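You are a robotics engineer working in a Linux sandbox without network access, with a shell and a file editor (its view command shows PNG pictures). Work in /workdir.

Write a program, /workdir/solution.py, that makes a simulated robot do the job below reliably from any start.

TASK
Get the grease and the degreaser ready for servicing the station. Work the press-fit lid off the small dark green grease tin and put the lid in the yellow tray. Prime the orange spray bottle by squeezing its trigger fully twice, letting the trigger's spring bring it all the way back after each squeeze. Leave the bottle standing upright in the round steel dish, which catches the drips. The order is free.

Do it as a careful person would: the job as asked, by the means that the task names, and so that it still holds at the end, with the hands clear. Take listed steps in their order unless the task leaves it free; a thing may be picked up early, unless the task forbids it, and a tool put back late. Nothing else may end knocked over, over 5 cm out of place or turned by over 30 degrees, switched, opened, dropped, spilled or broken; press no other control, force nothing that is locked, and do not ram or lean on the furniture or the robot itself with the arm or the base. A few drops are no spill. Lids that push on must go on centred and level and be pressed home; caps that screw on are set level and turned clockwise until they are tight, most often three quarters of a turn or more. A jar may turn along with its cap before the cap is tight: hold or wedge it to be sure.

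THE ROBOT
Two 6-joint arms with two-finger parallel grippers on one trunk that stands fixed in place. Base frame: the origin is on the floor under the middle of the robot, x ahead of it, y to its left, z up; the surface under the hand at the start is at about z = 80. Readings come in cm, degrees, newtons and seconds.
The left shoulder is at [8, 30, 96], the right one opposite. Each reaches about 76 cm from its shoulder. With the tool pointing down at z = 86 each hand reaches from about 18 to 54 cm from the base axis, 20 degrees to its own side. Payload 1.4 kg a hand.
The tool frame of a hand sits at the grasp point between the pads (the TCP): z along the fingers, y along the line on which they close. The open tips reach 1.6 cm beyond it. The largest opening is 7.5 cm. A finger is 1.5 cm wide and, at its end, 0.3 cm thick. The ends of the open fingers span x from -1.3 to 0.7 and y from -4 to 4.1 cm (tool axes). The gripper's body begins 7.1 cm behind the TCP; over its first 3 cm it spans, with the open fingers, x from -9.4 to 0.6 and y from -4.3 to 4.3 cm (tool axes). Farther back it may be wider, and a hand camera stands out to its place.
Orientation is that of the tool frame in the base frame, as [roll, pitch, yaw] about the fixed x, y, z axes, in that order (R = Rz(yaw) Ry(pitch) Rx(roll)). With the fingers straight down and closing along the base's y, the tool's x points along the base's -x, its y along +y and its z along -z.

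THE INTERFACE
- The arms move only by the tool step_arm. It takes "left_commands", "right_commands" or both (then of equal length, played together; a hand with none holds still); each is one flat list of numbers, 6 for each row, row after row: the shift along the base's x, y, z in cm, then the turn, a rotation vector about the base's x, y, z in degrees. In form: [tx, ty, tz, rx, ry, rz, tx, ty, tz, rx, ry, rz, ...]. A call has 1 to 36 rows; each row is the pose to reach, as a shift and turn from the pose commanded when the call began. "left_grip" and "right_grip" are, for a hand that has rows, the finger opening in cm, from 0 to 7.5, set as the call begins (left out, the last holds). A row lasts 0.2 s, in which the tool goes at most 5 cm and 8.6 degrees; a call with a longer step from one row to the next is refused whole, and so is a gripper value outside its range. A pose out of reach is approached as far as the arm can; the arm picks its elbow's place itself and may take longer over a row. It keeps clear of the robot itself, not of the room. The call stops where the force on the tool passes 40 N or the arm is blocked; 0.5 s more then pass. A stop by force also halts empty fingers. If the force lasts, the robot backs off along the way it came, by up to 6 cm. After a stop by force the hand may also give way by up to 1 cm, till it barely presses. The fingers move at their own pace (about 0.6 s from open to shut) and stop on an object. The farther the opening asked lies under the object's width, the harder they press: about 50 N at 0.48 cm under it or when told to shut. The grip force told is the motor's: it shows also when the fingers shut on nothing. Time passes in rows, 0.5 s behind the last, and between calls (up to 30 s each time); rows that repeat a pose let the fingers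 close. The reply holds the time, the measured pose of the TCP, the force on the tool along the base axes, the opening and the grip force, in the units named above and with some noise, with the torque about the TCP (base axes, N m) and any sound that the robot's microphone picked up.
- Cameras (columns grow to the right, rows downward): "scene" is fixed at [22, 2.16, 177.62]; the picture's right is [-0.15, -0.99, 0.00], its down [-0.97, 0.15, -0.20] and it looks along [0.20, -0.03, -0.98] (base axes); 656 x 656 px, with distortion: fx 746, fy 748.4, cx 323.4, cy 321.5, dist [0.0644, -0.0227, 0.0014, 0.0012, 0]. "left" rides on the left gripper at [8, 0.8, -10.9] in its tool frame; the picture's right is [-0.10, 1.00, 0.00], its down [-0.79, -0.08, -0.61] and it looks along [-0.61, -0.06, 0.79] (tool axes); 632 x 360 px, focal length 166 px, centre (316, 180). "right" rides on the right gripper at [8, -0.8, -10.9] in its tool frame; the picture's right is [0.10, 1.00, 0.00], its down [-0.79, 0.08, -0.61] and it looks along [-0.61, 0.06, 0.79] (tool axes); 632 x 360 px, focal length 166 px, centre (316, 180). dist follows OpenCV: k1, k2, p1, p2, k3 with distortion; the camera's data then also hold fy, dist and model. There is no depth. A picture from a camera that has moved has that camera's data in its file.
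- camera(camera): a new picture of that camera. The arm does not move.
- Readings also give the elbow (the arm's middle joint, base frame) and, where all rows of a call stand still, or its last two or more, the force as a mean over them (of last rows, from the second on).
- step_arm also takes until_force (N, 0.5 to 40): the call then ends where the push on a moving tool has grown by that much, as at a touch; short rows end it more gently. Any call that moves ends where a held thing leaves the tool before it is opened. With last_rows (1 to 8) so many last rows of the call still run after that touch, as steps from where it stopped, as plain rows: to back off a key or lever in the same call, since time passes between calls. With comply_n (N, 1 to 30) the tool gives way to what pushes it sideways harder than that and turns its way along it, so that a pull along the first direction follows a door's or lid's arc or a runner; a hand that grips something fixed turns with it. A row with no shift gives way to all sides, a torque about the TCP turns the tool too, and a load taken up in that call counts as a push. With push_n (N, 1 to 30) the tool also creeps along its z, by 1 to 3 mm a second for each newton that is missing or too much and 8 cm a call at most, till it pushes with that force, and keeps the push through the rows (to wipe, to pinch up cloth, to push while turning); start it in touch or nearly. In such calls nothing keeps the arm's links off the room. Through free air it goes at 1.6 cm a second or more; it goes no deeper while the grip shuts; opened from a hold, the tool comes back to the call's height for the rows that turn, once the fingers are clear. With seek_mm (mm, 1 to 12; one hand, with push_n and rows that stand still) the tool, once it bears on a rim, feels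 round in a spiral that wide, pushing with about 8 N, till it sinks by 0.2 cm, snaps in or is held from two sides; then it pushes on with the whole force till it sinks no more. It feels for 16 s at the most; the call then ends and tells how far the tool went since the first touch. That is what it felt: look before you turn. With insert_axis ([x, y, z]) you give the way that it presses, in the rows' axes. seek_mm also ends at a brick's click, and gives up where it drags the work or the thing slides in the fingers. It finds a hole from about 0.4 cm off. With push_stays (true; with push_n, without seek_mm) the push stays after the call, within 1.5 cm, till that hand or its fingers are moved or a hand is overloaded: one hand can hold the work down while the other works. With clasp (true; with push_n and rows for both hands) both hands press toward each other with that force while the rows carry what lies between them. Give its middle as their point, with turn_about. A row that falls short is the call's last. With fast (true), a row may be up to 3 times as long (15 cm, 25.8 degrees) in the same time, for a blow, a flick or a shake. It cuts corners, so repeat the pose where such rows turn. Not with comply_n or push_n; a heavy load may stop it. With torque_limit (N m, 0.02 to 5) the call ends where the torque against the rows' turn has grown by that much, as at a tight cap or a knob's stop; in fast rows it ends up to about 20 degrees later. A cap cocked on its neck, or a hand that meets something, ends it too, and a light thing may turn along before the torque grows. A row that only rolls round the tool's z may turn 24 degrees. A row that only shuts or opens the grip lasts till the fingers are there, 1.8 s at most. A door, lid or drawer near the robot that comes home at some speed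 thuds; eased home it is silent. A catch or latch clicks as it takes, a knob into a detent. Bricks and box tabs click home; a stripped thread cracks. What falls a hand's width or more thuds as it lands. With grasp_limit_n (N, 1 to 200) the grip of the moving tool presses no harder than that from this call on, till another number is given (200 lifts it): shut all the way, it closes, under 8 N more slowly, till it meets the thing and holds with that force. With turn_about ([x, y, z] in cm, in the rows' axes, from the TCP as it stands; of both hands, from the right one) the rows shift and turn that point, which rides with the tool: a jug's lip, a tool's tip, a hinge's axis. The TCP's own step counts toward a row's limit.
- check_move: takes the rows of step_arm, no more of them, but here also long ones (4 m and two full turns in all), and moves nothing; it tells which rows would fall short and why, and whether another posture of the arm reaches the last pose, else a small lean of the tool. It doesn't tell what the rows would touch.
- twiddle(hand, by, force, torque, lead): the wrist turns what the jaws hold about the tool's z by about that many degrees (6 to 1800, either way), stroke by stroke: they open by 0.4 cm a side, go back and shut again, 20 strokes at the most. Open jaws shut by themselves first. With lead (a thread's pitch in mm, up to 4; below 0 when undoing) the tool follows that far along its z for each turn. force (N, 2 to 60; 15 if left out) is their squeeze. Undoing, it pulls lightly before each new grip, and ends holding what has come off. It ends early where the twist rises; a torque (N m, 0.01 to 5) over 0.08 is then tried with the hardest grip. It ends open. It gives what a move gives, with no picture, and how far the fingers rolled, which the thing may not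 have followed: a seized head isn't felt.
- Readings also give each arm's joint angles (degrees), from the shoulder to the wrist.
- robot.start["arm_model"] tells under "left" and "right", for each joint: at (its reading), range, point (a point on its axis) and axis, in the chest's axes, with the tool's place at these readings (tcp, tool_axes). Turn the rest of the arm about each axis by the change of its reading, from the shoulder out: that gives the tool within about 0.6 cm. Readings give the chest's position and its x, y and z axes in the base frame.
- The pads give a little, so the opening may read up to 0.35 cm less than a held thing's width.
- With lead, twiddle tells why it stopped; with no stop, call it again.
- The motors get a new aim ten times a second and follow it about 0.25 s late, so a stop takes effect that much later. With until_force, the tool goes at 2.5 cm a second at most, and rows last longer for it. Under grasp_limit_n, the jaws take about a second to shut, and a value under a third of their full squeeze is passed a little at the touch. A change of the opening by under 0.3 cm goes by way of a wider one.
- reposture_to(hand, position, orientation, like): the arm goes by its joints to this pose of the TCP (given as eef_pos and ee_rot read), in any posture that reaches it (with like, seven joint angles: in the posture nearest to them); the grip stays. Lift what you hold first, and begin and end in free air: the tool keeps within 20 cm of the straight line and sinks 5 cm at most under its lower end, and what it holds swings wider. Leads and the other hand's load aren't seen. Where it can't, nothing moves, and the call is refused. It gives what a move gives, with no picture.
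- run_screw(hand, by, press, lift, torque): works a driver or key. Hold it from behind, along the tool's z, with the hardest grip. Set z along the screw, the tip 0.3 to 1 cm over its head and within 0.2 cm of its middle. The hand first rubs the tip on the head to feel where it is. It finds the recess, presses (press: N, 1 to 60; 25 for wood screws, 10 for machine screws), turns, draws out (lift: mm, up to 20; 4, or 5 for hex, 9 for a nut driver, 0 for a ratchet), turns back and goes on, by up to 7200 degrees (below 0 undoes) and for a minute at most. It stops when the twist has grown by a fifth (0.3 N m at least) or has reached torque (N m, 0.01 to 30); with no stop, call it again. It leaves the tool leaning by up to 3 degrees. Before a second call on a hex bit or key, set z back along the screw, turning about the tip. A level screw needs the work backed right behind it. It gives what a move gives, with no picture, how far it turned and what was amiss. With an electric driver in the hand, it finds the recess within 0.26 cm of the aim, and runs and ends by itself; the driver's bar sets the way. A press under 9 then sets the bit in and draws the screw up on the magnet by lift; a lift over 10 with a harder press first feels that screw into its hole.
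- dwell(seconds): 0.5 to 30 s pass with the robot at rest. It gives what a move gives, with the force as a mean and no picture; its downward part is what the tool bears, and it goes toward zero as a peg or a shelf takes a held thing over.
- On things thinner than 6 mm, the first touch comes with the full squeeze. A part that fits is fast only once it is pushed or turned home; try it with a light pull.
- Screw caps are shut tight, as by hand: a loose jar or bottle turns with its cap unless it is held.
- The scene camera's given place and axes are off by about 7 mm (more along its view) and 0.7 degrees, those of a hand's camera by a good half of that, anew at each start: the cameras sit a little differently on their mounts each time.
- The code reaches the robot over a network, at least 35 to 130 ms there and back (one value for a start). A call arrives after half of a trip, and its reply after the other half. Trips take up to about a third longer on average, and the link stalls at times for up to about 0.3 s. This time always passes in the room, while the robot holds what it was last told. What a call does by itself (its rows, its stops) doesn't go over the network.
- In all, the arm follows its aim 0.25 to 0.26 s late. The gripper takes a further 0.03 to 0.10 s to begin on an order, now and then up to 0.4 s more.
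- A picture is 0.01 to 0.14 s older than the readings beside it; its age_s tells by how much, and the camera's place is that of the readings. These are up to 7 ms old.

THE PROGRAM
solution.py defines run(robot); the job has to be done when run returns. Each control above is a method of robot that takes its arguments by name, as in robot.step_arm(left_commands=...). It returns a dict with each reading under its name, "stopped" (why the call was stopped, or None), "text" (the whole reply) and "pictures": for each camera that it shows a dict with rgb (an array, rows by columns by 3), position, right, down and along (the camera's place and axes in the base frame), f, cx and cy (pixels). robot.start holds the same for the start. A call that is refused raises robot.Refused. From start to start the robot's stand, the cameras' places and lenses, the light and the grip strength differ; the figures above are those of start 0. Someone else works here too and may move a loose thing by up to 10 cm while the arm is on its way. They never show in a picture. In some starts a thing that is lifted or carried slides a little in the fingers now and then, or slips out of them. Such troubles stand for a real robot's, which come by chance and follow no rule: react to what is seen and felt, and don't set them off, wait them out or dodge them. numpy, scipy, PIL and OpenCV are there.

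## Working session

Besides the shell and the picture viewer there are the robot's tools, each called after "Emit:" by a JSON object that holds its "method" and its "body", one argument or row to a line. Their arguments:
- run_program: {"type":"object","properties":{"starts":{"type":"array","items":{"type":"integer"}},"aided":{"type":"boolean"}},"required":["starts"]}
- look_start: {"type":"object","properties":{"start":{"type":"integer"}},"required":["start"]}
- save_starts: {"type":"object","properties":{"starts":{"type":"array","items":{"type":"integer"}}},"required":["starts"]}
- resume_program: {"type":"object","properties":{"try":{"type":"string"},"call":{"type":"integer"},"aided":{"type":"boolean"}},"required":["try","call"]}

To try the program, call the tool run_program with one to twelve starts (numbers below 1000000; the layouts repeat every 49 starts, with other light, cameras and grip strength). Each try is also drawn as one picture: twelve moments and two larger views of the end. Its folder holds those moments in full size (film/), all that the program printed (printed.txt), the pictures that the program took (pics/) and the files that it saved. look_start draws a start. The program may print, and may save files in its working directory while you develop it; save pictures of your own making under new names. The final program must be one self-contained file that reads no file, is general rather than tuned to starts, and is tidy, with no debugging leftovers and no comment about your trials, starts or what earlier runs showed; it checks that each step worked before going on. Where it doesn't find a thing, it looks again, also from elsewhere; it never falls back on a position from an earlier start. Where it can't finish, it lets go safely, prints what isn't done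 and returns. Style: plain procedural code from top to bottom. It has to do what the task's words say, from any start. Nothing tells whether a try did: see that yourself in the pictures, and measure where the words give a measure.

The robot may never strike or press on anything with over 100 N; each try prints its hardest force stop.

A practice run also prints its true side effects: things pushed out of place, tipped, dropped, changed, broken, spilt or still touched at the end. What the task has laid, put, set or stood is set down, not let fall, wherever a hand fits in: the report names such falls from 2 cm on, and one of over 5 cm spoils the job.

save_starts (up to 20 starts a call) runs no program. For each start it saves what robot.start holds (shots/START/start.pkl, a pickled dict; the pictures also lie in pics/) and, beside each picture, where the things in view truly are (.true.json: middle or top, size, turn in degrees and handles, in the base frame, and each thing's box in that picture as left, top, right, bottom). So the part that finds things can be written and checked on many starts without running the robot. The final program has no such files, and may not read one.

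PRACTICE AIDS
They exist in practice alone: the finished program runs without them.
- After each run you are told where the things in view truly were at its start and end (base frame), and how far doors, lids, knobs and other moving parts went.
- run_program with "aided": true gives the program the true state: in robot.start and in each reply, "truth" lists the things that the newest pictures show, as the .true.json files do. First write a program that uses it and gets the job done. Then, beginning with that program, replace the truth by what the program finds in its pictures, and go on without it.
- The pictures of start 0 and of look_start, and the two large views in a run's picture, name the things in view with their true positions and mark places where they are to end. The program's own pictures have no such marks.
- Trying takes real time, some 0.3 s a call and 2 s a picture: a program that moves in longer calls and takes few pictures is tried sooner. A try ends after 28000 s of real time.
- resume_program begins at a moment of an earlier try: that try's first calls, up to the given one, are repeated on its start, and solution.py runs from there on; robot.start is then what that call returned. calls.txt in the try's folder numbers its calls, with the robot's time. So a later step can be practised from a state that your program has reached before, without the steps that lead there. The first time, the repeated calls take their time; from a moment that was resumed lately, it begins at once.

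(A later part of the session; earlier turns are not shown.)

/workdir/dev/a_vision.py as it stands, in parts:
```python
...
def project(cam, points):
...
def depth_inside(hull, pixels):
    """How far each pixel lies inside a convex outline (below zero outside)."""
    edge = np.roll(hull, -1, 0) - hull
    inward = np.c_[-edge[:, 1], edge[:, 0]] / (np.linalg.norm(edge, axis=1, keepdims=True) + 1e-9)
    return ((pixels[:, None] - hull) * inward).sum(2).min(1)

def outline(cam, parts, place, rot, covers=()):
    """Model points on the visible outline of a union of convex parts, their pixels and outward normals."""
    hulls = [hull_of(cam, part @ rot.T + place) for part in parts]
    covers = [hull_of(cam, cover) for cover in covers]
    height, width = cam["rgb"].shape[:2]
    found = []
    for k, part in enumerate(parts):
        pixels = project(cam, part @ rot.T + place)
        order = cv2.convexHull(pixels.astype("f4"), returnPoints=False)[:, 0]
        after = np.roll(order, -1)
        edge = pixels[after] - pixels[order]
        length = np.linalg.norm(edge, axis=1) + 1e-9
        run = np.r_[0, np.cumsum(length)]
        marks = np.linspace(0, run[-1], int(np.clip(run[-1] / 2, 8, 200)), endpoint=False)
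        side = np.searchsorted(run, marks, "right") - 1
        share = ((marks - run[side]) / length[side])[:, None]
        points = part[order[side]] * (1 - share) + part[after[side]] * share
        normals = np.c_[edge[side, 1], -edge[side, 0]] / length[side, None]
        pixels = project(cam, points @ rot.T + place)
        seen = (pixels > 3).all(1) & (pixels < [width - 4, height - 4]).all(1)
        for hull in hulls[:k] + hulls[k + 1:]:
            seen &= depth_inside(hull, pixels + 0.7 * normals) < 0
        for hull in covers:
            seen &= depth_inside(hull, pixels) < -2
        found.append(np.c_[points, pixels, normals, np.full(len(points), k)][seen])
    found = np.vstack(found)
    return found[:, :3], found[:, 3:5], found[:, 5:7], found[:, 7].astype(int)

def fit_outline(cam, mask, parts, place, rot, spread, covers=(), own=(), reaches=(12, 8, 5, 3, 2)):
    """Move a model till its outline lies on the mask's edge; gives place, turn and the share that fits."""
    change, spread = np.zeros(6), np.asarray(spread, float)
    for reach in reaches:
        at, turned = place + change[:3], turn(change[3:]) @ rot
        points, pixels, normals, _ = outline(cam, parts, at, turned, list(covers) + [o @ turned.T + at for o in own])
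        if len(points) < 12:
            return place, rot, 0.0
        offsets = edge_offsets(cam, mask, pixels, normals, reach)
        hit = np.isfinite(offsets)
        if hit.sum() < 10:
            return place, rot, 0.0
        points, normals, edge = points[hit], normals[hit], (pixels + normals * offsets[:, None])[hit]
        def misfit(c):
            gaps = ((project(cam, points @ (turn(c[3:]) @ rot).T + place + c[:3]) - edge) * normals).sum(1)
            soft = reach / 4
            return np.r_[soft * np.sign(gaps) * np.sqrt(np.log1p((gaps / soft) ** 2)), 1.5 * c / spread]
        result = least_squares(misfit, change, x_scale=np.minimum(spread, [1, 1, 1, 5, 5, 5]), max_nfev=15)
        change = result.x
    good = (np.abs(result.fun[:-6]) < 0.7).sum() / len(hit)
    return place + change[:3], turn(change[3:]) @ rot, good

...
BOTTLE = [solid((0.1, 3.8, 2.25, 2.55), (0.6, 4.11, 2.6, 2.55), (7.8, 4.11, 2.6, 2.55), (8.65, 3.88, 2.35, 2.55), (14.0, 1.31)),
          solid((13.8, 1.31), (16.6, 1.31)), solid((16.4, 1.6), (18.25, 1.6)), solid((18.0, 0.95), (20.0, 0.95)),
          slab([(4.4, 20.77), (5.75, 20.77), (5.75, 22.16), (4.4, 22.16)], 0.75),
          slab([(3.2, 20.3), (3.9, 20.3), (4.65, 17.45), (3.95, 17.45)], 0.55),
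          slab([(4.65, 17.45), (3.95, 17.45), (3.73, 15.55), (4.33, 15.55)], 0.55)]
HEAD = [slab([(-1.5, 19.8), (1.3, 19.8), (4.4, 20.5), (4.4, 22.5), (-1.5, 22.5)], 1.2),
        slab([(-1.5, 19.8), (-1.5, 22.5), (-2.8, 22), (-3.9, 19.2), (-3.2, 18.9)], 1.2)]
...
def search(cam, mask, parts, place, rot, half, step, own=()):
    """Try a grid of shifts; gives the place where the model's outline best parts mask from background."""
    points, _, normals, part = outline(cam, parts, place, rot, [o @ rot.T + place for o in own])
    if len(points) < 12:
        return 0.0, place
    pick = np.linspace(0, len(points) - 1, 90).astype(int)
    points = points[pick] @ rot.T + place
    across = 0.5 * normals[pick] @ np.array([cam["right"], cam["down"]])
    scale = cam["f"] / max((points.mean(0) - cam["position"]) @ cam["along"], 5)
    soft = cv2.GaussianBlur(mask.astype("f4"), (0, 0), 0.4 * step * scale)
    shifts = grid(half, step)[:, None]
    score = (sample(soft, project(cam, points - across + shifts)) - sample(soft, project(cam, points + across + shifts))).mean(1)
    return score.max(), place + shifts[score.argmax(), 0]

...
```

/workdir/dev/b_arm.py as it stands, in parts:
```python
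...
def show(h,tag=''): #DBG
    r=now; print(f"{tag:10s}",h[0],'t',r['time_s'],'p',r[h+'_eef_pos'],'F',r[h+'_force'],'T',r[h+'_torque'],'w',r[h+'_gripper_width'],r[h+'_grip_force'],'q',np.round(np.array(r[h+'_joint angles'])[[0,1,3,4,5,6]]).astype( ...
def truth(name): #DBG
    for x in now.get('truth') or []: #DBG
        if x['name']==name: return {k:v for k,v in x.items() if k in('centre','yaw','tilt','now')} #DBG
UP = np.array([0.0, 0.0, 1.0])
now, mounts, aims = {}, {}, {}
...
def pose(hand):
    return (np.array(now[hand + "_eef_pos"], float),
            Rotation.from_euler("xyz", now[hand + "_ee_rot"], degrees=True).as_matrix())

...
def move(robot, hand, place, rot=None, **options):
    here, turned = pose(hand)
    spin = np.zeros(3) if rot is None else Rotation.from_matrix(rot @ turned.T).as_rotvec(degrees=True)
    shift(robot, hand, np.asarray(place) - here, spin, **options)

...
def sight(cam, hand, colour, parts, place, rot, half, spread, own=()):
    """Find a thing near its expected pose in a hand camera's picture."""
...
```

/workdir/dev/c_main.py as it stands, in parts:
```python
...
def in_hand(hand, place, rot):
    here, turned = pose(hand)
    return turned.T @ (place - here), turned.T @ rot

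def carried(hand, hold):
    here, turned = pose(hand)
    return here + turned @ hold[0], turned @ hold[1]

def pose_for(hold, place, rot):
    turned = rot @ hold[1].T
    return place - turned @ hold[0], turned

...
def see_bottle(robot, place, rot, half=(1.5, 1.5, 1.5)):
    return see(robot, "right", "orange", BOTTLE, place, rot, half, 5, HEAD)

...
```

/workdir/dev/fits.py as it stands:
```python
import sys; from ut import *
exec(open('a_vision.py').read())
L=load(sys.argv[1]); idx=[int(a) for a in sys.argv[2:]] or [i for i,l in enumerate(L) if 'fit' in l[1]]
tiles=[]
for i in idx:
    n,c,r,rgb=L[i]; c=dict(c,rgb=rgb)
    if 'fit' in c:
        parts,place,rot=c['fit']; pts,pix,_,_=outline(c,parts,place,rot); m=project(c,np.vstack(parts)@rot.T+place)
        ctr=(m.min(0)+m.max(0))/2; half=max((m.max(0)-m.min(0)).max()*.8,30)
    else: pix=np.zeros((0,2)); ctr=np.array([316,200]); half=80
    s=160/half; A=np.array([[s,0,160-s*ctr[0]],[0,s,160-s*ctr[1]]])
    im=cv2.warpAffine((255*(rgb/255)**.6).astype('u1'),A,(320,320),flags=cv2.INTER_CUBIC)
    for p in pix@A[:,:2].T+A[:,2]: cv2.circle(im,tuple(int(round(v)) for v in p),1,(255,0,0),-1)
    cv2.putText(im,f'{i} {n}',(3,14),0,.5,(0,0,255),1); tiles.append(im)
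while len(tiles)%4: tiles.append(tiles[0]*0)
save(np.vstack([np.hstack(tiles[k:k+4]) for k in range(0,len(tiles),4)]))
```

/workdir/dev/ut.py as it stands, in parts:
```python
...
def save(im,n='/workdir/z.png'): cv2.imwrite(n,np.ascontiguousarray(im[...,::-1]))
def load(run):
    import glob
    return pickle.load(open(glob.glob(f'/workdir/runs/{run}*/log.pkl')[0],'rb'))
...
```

View /workdir/z.png

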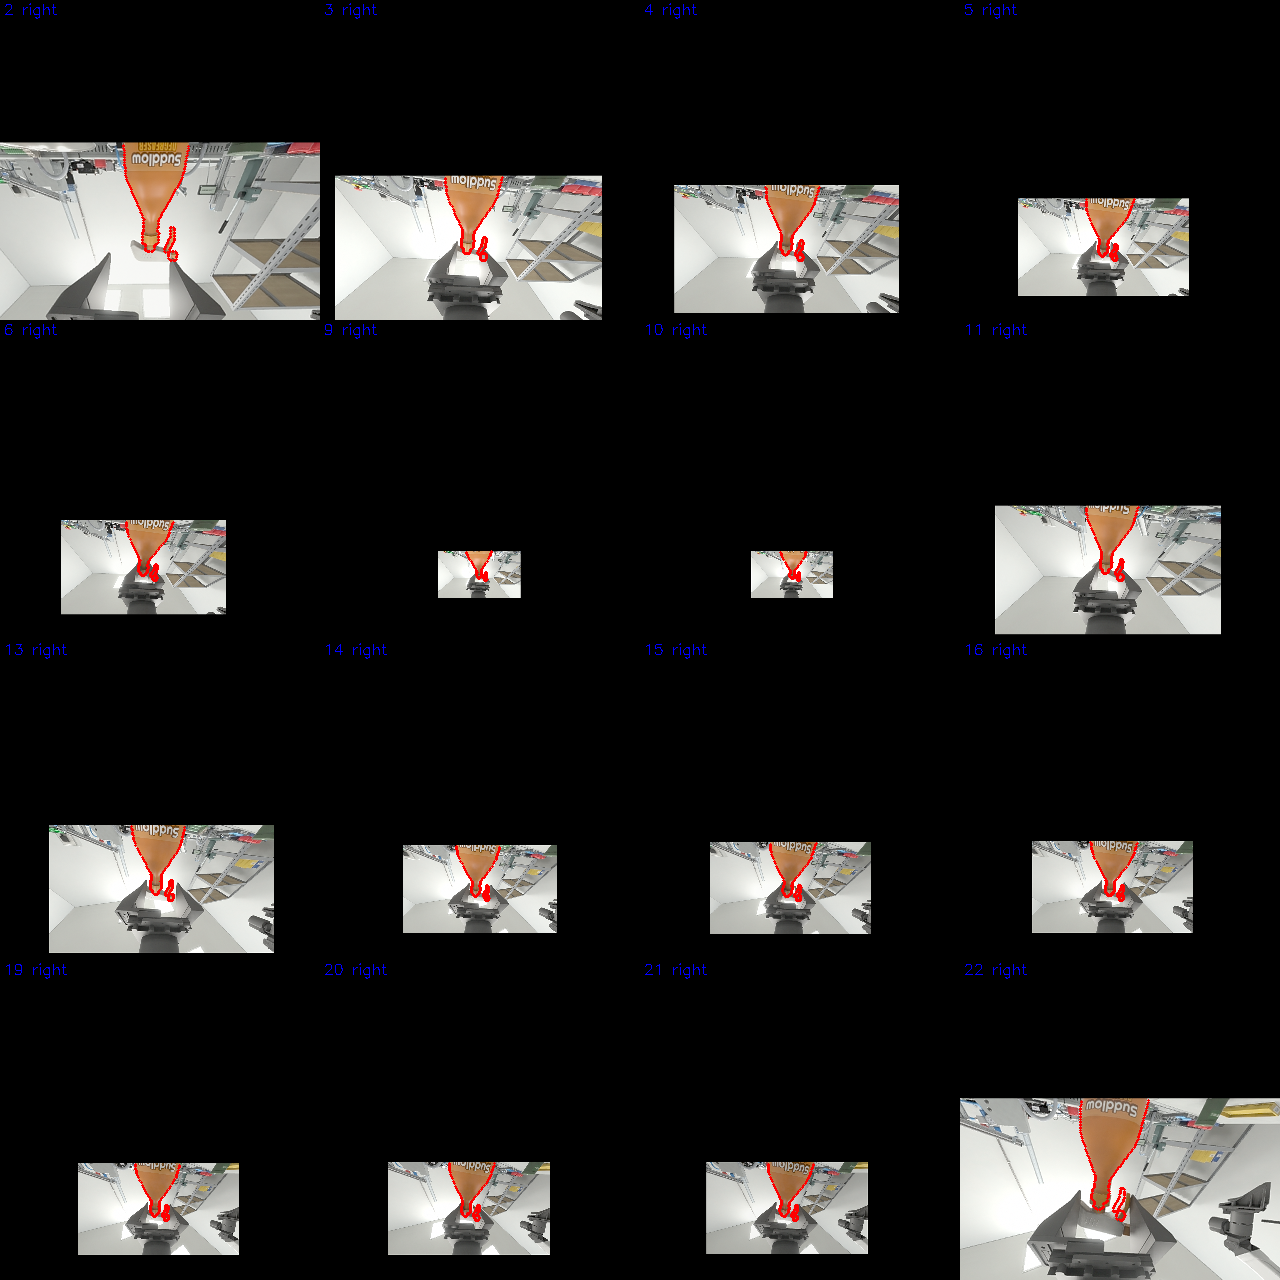

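```bash
cd /workdir/dev; cat > zoom.py <<'E'
import sys; from ut import *
L=load(sys.argv[1]); tiles=[]
for i in map(int,sys.argv[2:]):
    n,c,r,rgb=L[i]
    im=cv2.resize((255*(rgb[130:290,226:416]/255)**.7).astype('u1'),None,fx=2.5,fy=2.5,interpolation=cv2.INTER_CUBIC)[::-1,::-1].copy()
    cv2.putText(im,f'{i} {n}',(3,14),0,.5,(0,0,255),1); tiles.append(im)
while len(tiles)%3: tiles.append(tiles[0]*0)
save(np.vstack([np.hstack(tiles[k:k+3]) for k in range(0,len(tiles),3)]))
E
python3 zoom.py 006 5 6 9 14 15 16 19 21 22
```

```text
(no output)
```

View /workdir/z.png

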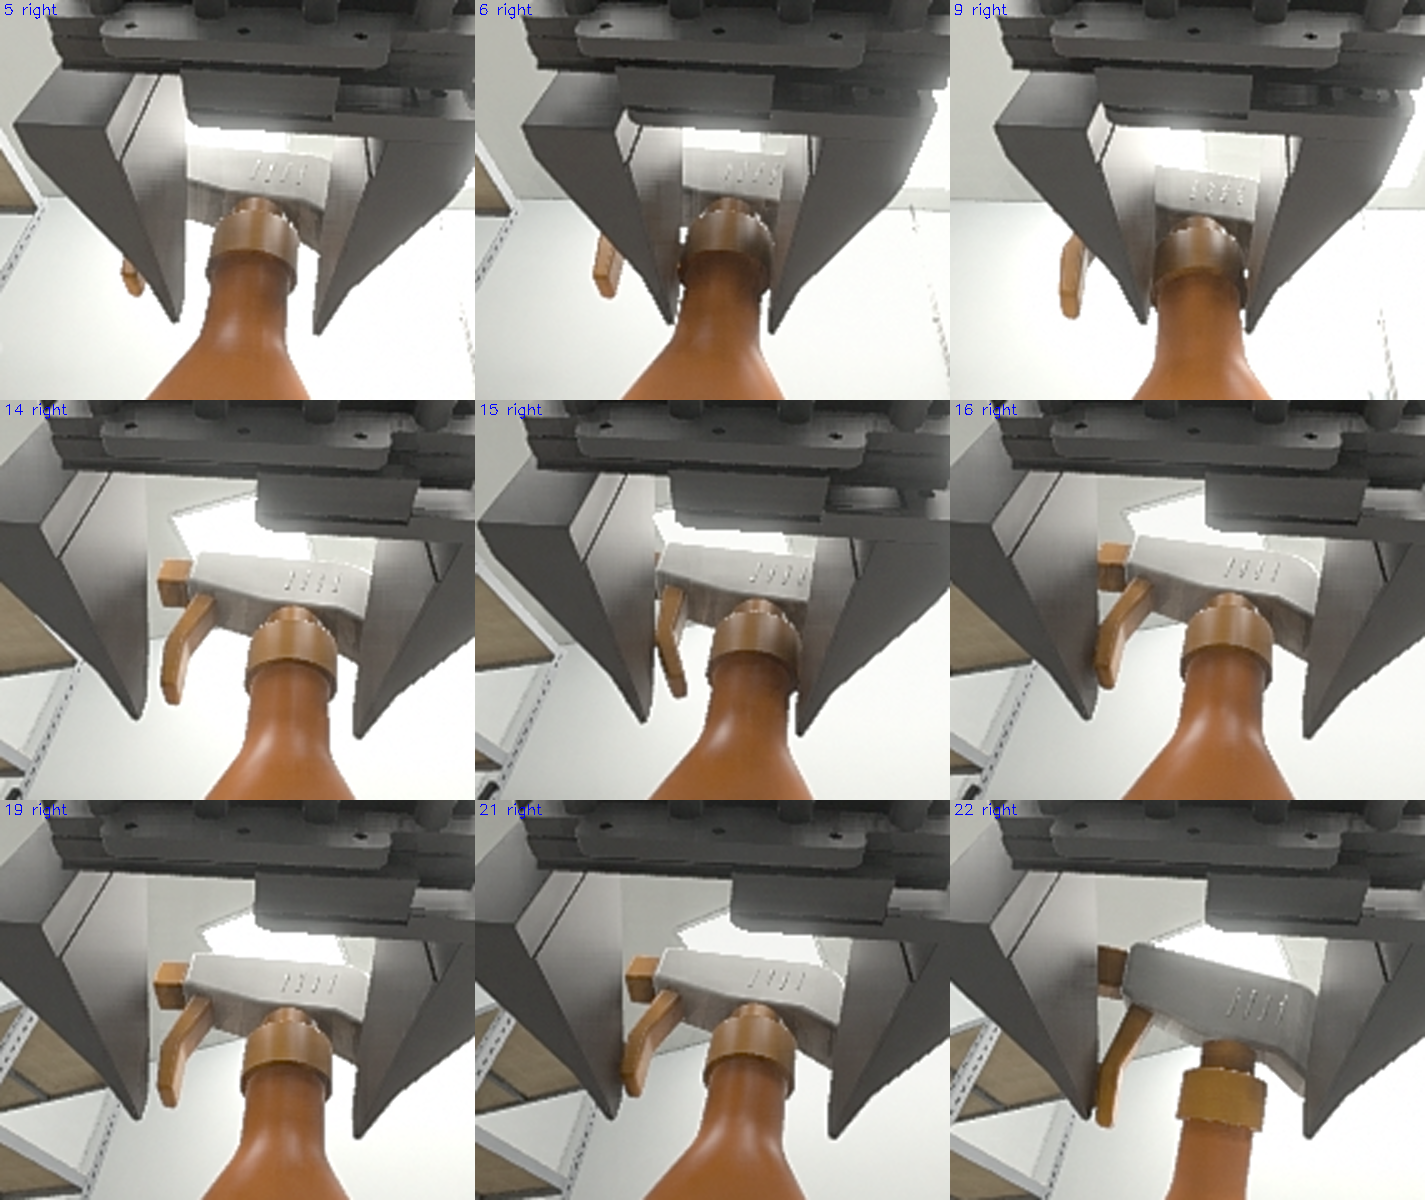

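```bash
cd /workdir/dev; head -36 ../runs/006_start0/calls.txt | tail -22; cat > e4.py <<'E'

def run(robot):
    now.update(robot.start)
    aims['right']=pose('right')
    import pickle
    st=pickle.load(open('/workdir/runs/006_start0/log.pkl','rb'))[6]
    c=st[1]; p=np.array(st[2]['right_eef_pos']); r=Rotation.from_euler('xyz',st[2]['right_ee_rot'],degrees=True).as_matrix()
    mounts['right']=dict({k:c[k] for k in('f','cx','cy')},position=r.T@(c['position']-p),**{a:r.T@c[a] for a in('right','down','along')})
    _,place,rot=c['fit']
    hold=in_hand('right',place,rot)
    for height in np.arange(1,12)*.6:
        move(robot, "right", *pose_for(hold, place + min(height,6) * UP, rot), pace=1)
        show('right','lift'); see_bottle(robot,*carried('right',hold))
E
cat a_vision.py b_arm.py c_main.py e4.py > ../solution.py
```

```text
15 15.3 s step_arm
16 16.1 s step_arm
17 16.1 s camera
18 17.7 s step_arm
19 18.4 s step_arm
20 19.2 s step_arm
21 19.9 s step_arm
22 20.0 s camera
23 22.5 s step_arm
24 22.5 s camera
25 23.8 s step_arm
26 25.1 s step_arm
27 26.7 s step_arm
28 27.8 s step_arm
29 28.6 s step_arm
30 28.6 s camera
31 31.8 s step_arm
32 32.7 s step_arm
33 32.8 s camera
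34 32.9 s camera
35 35.0 s step_arm
36 35.9 s step_arm
```

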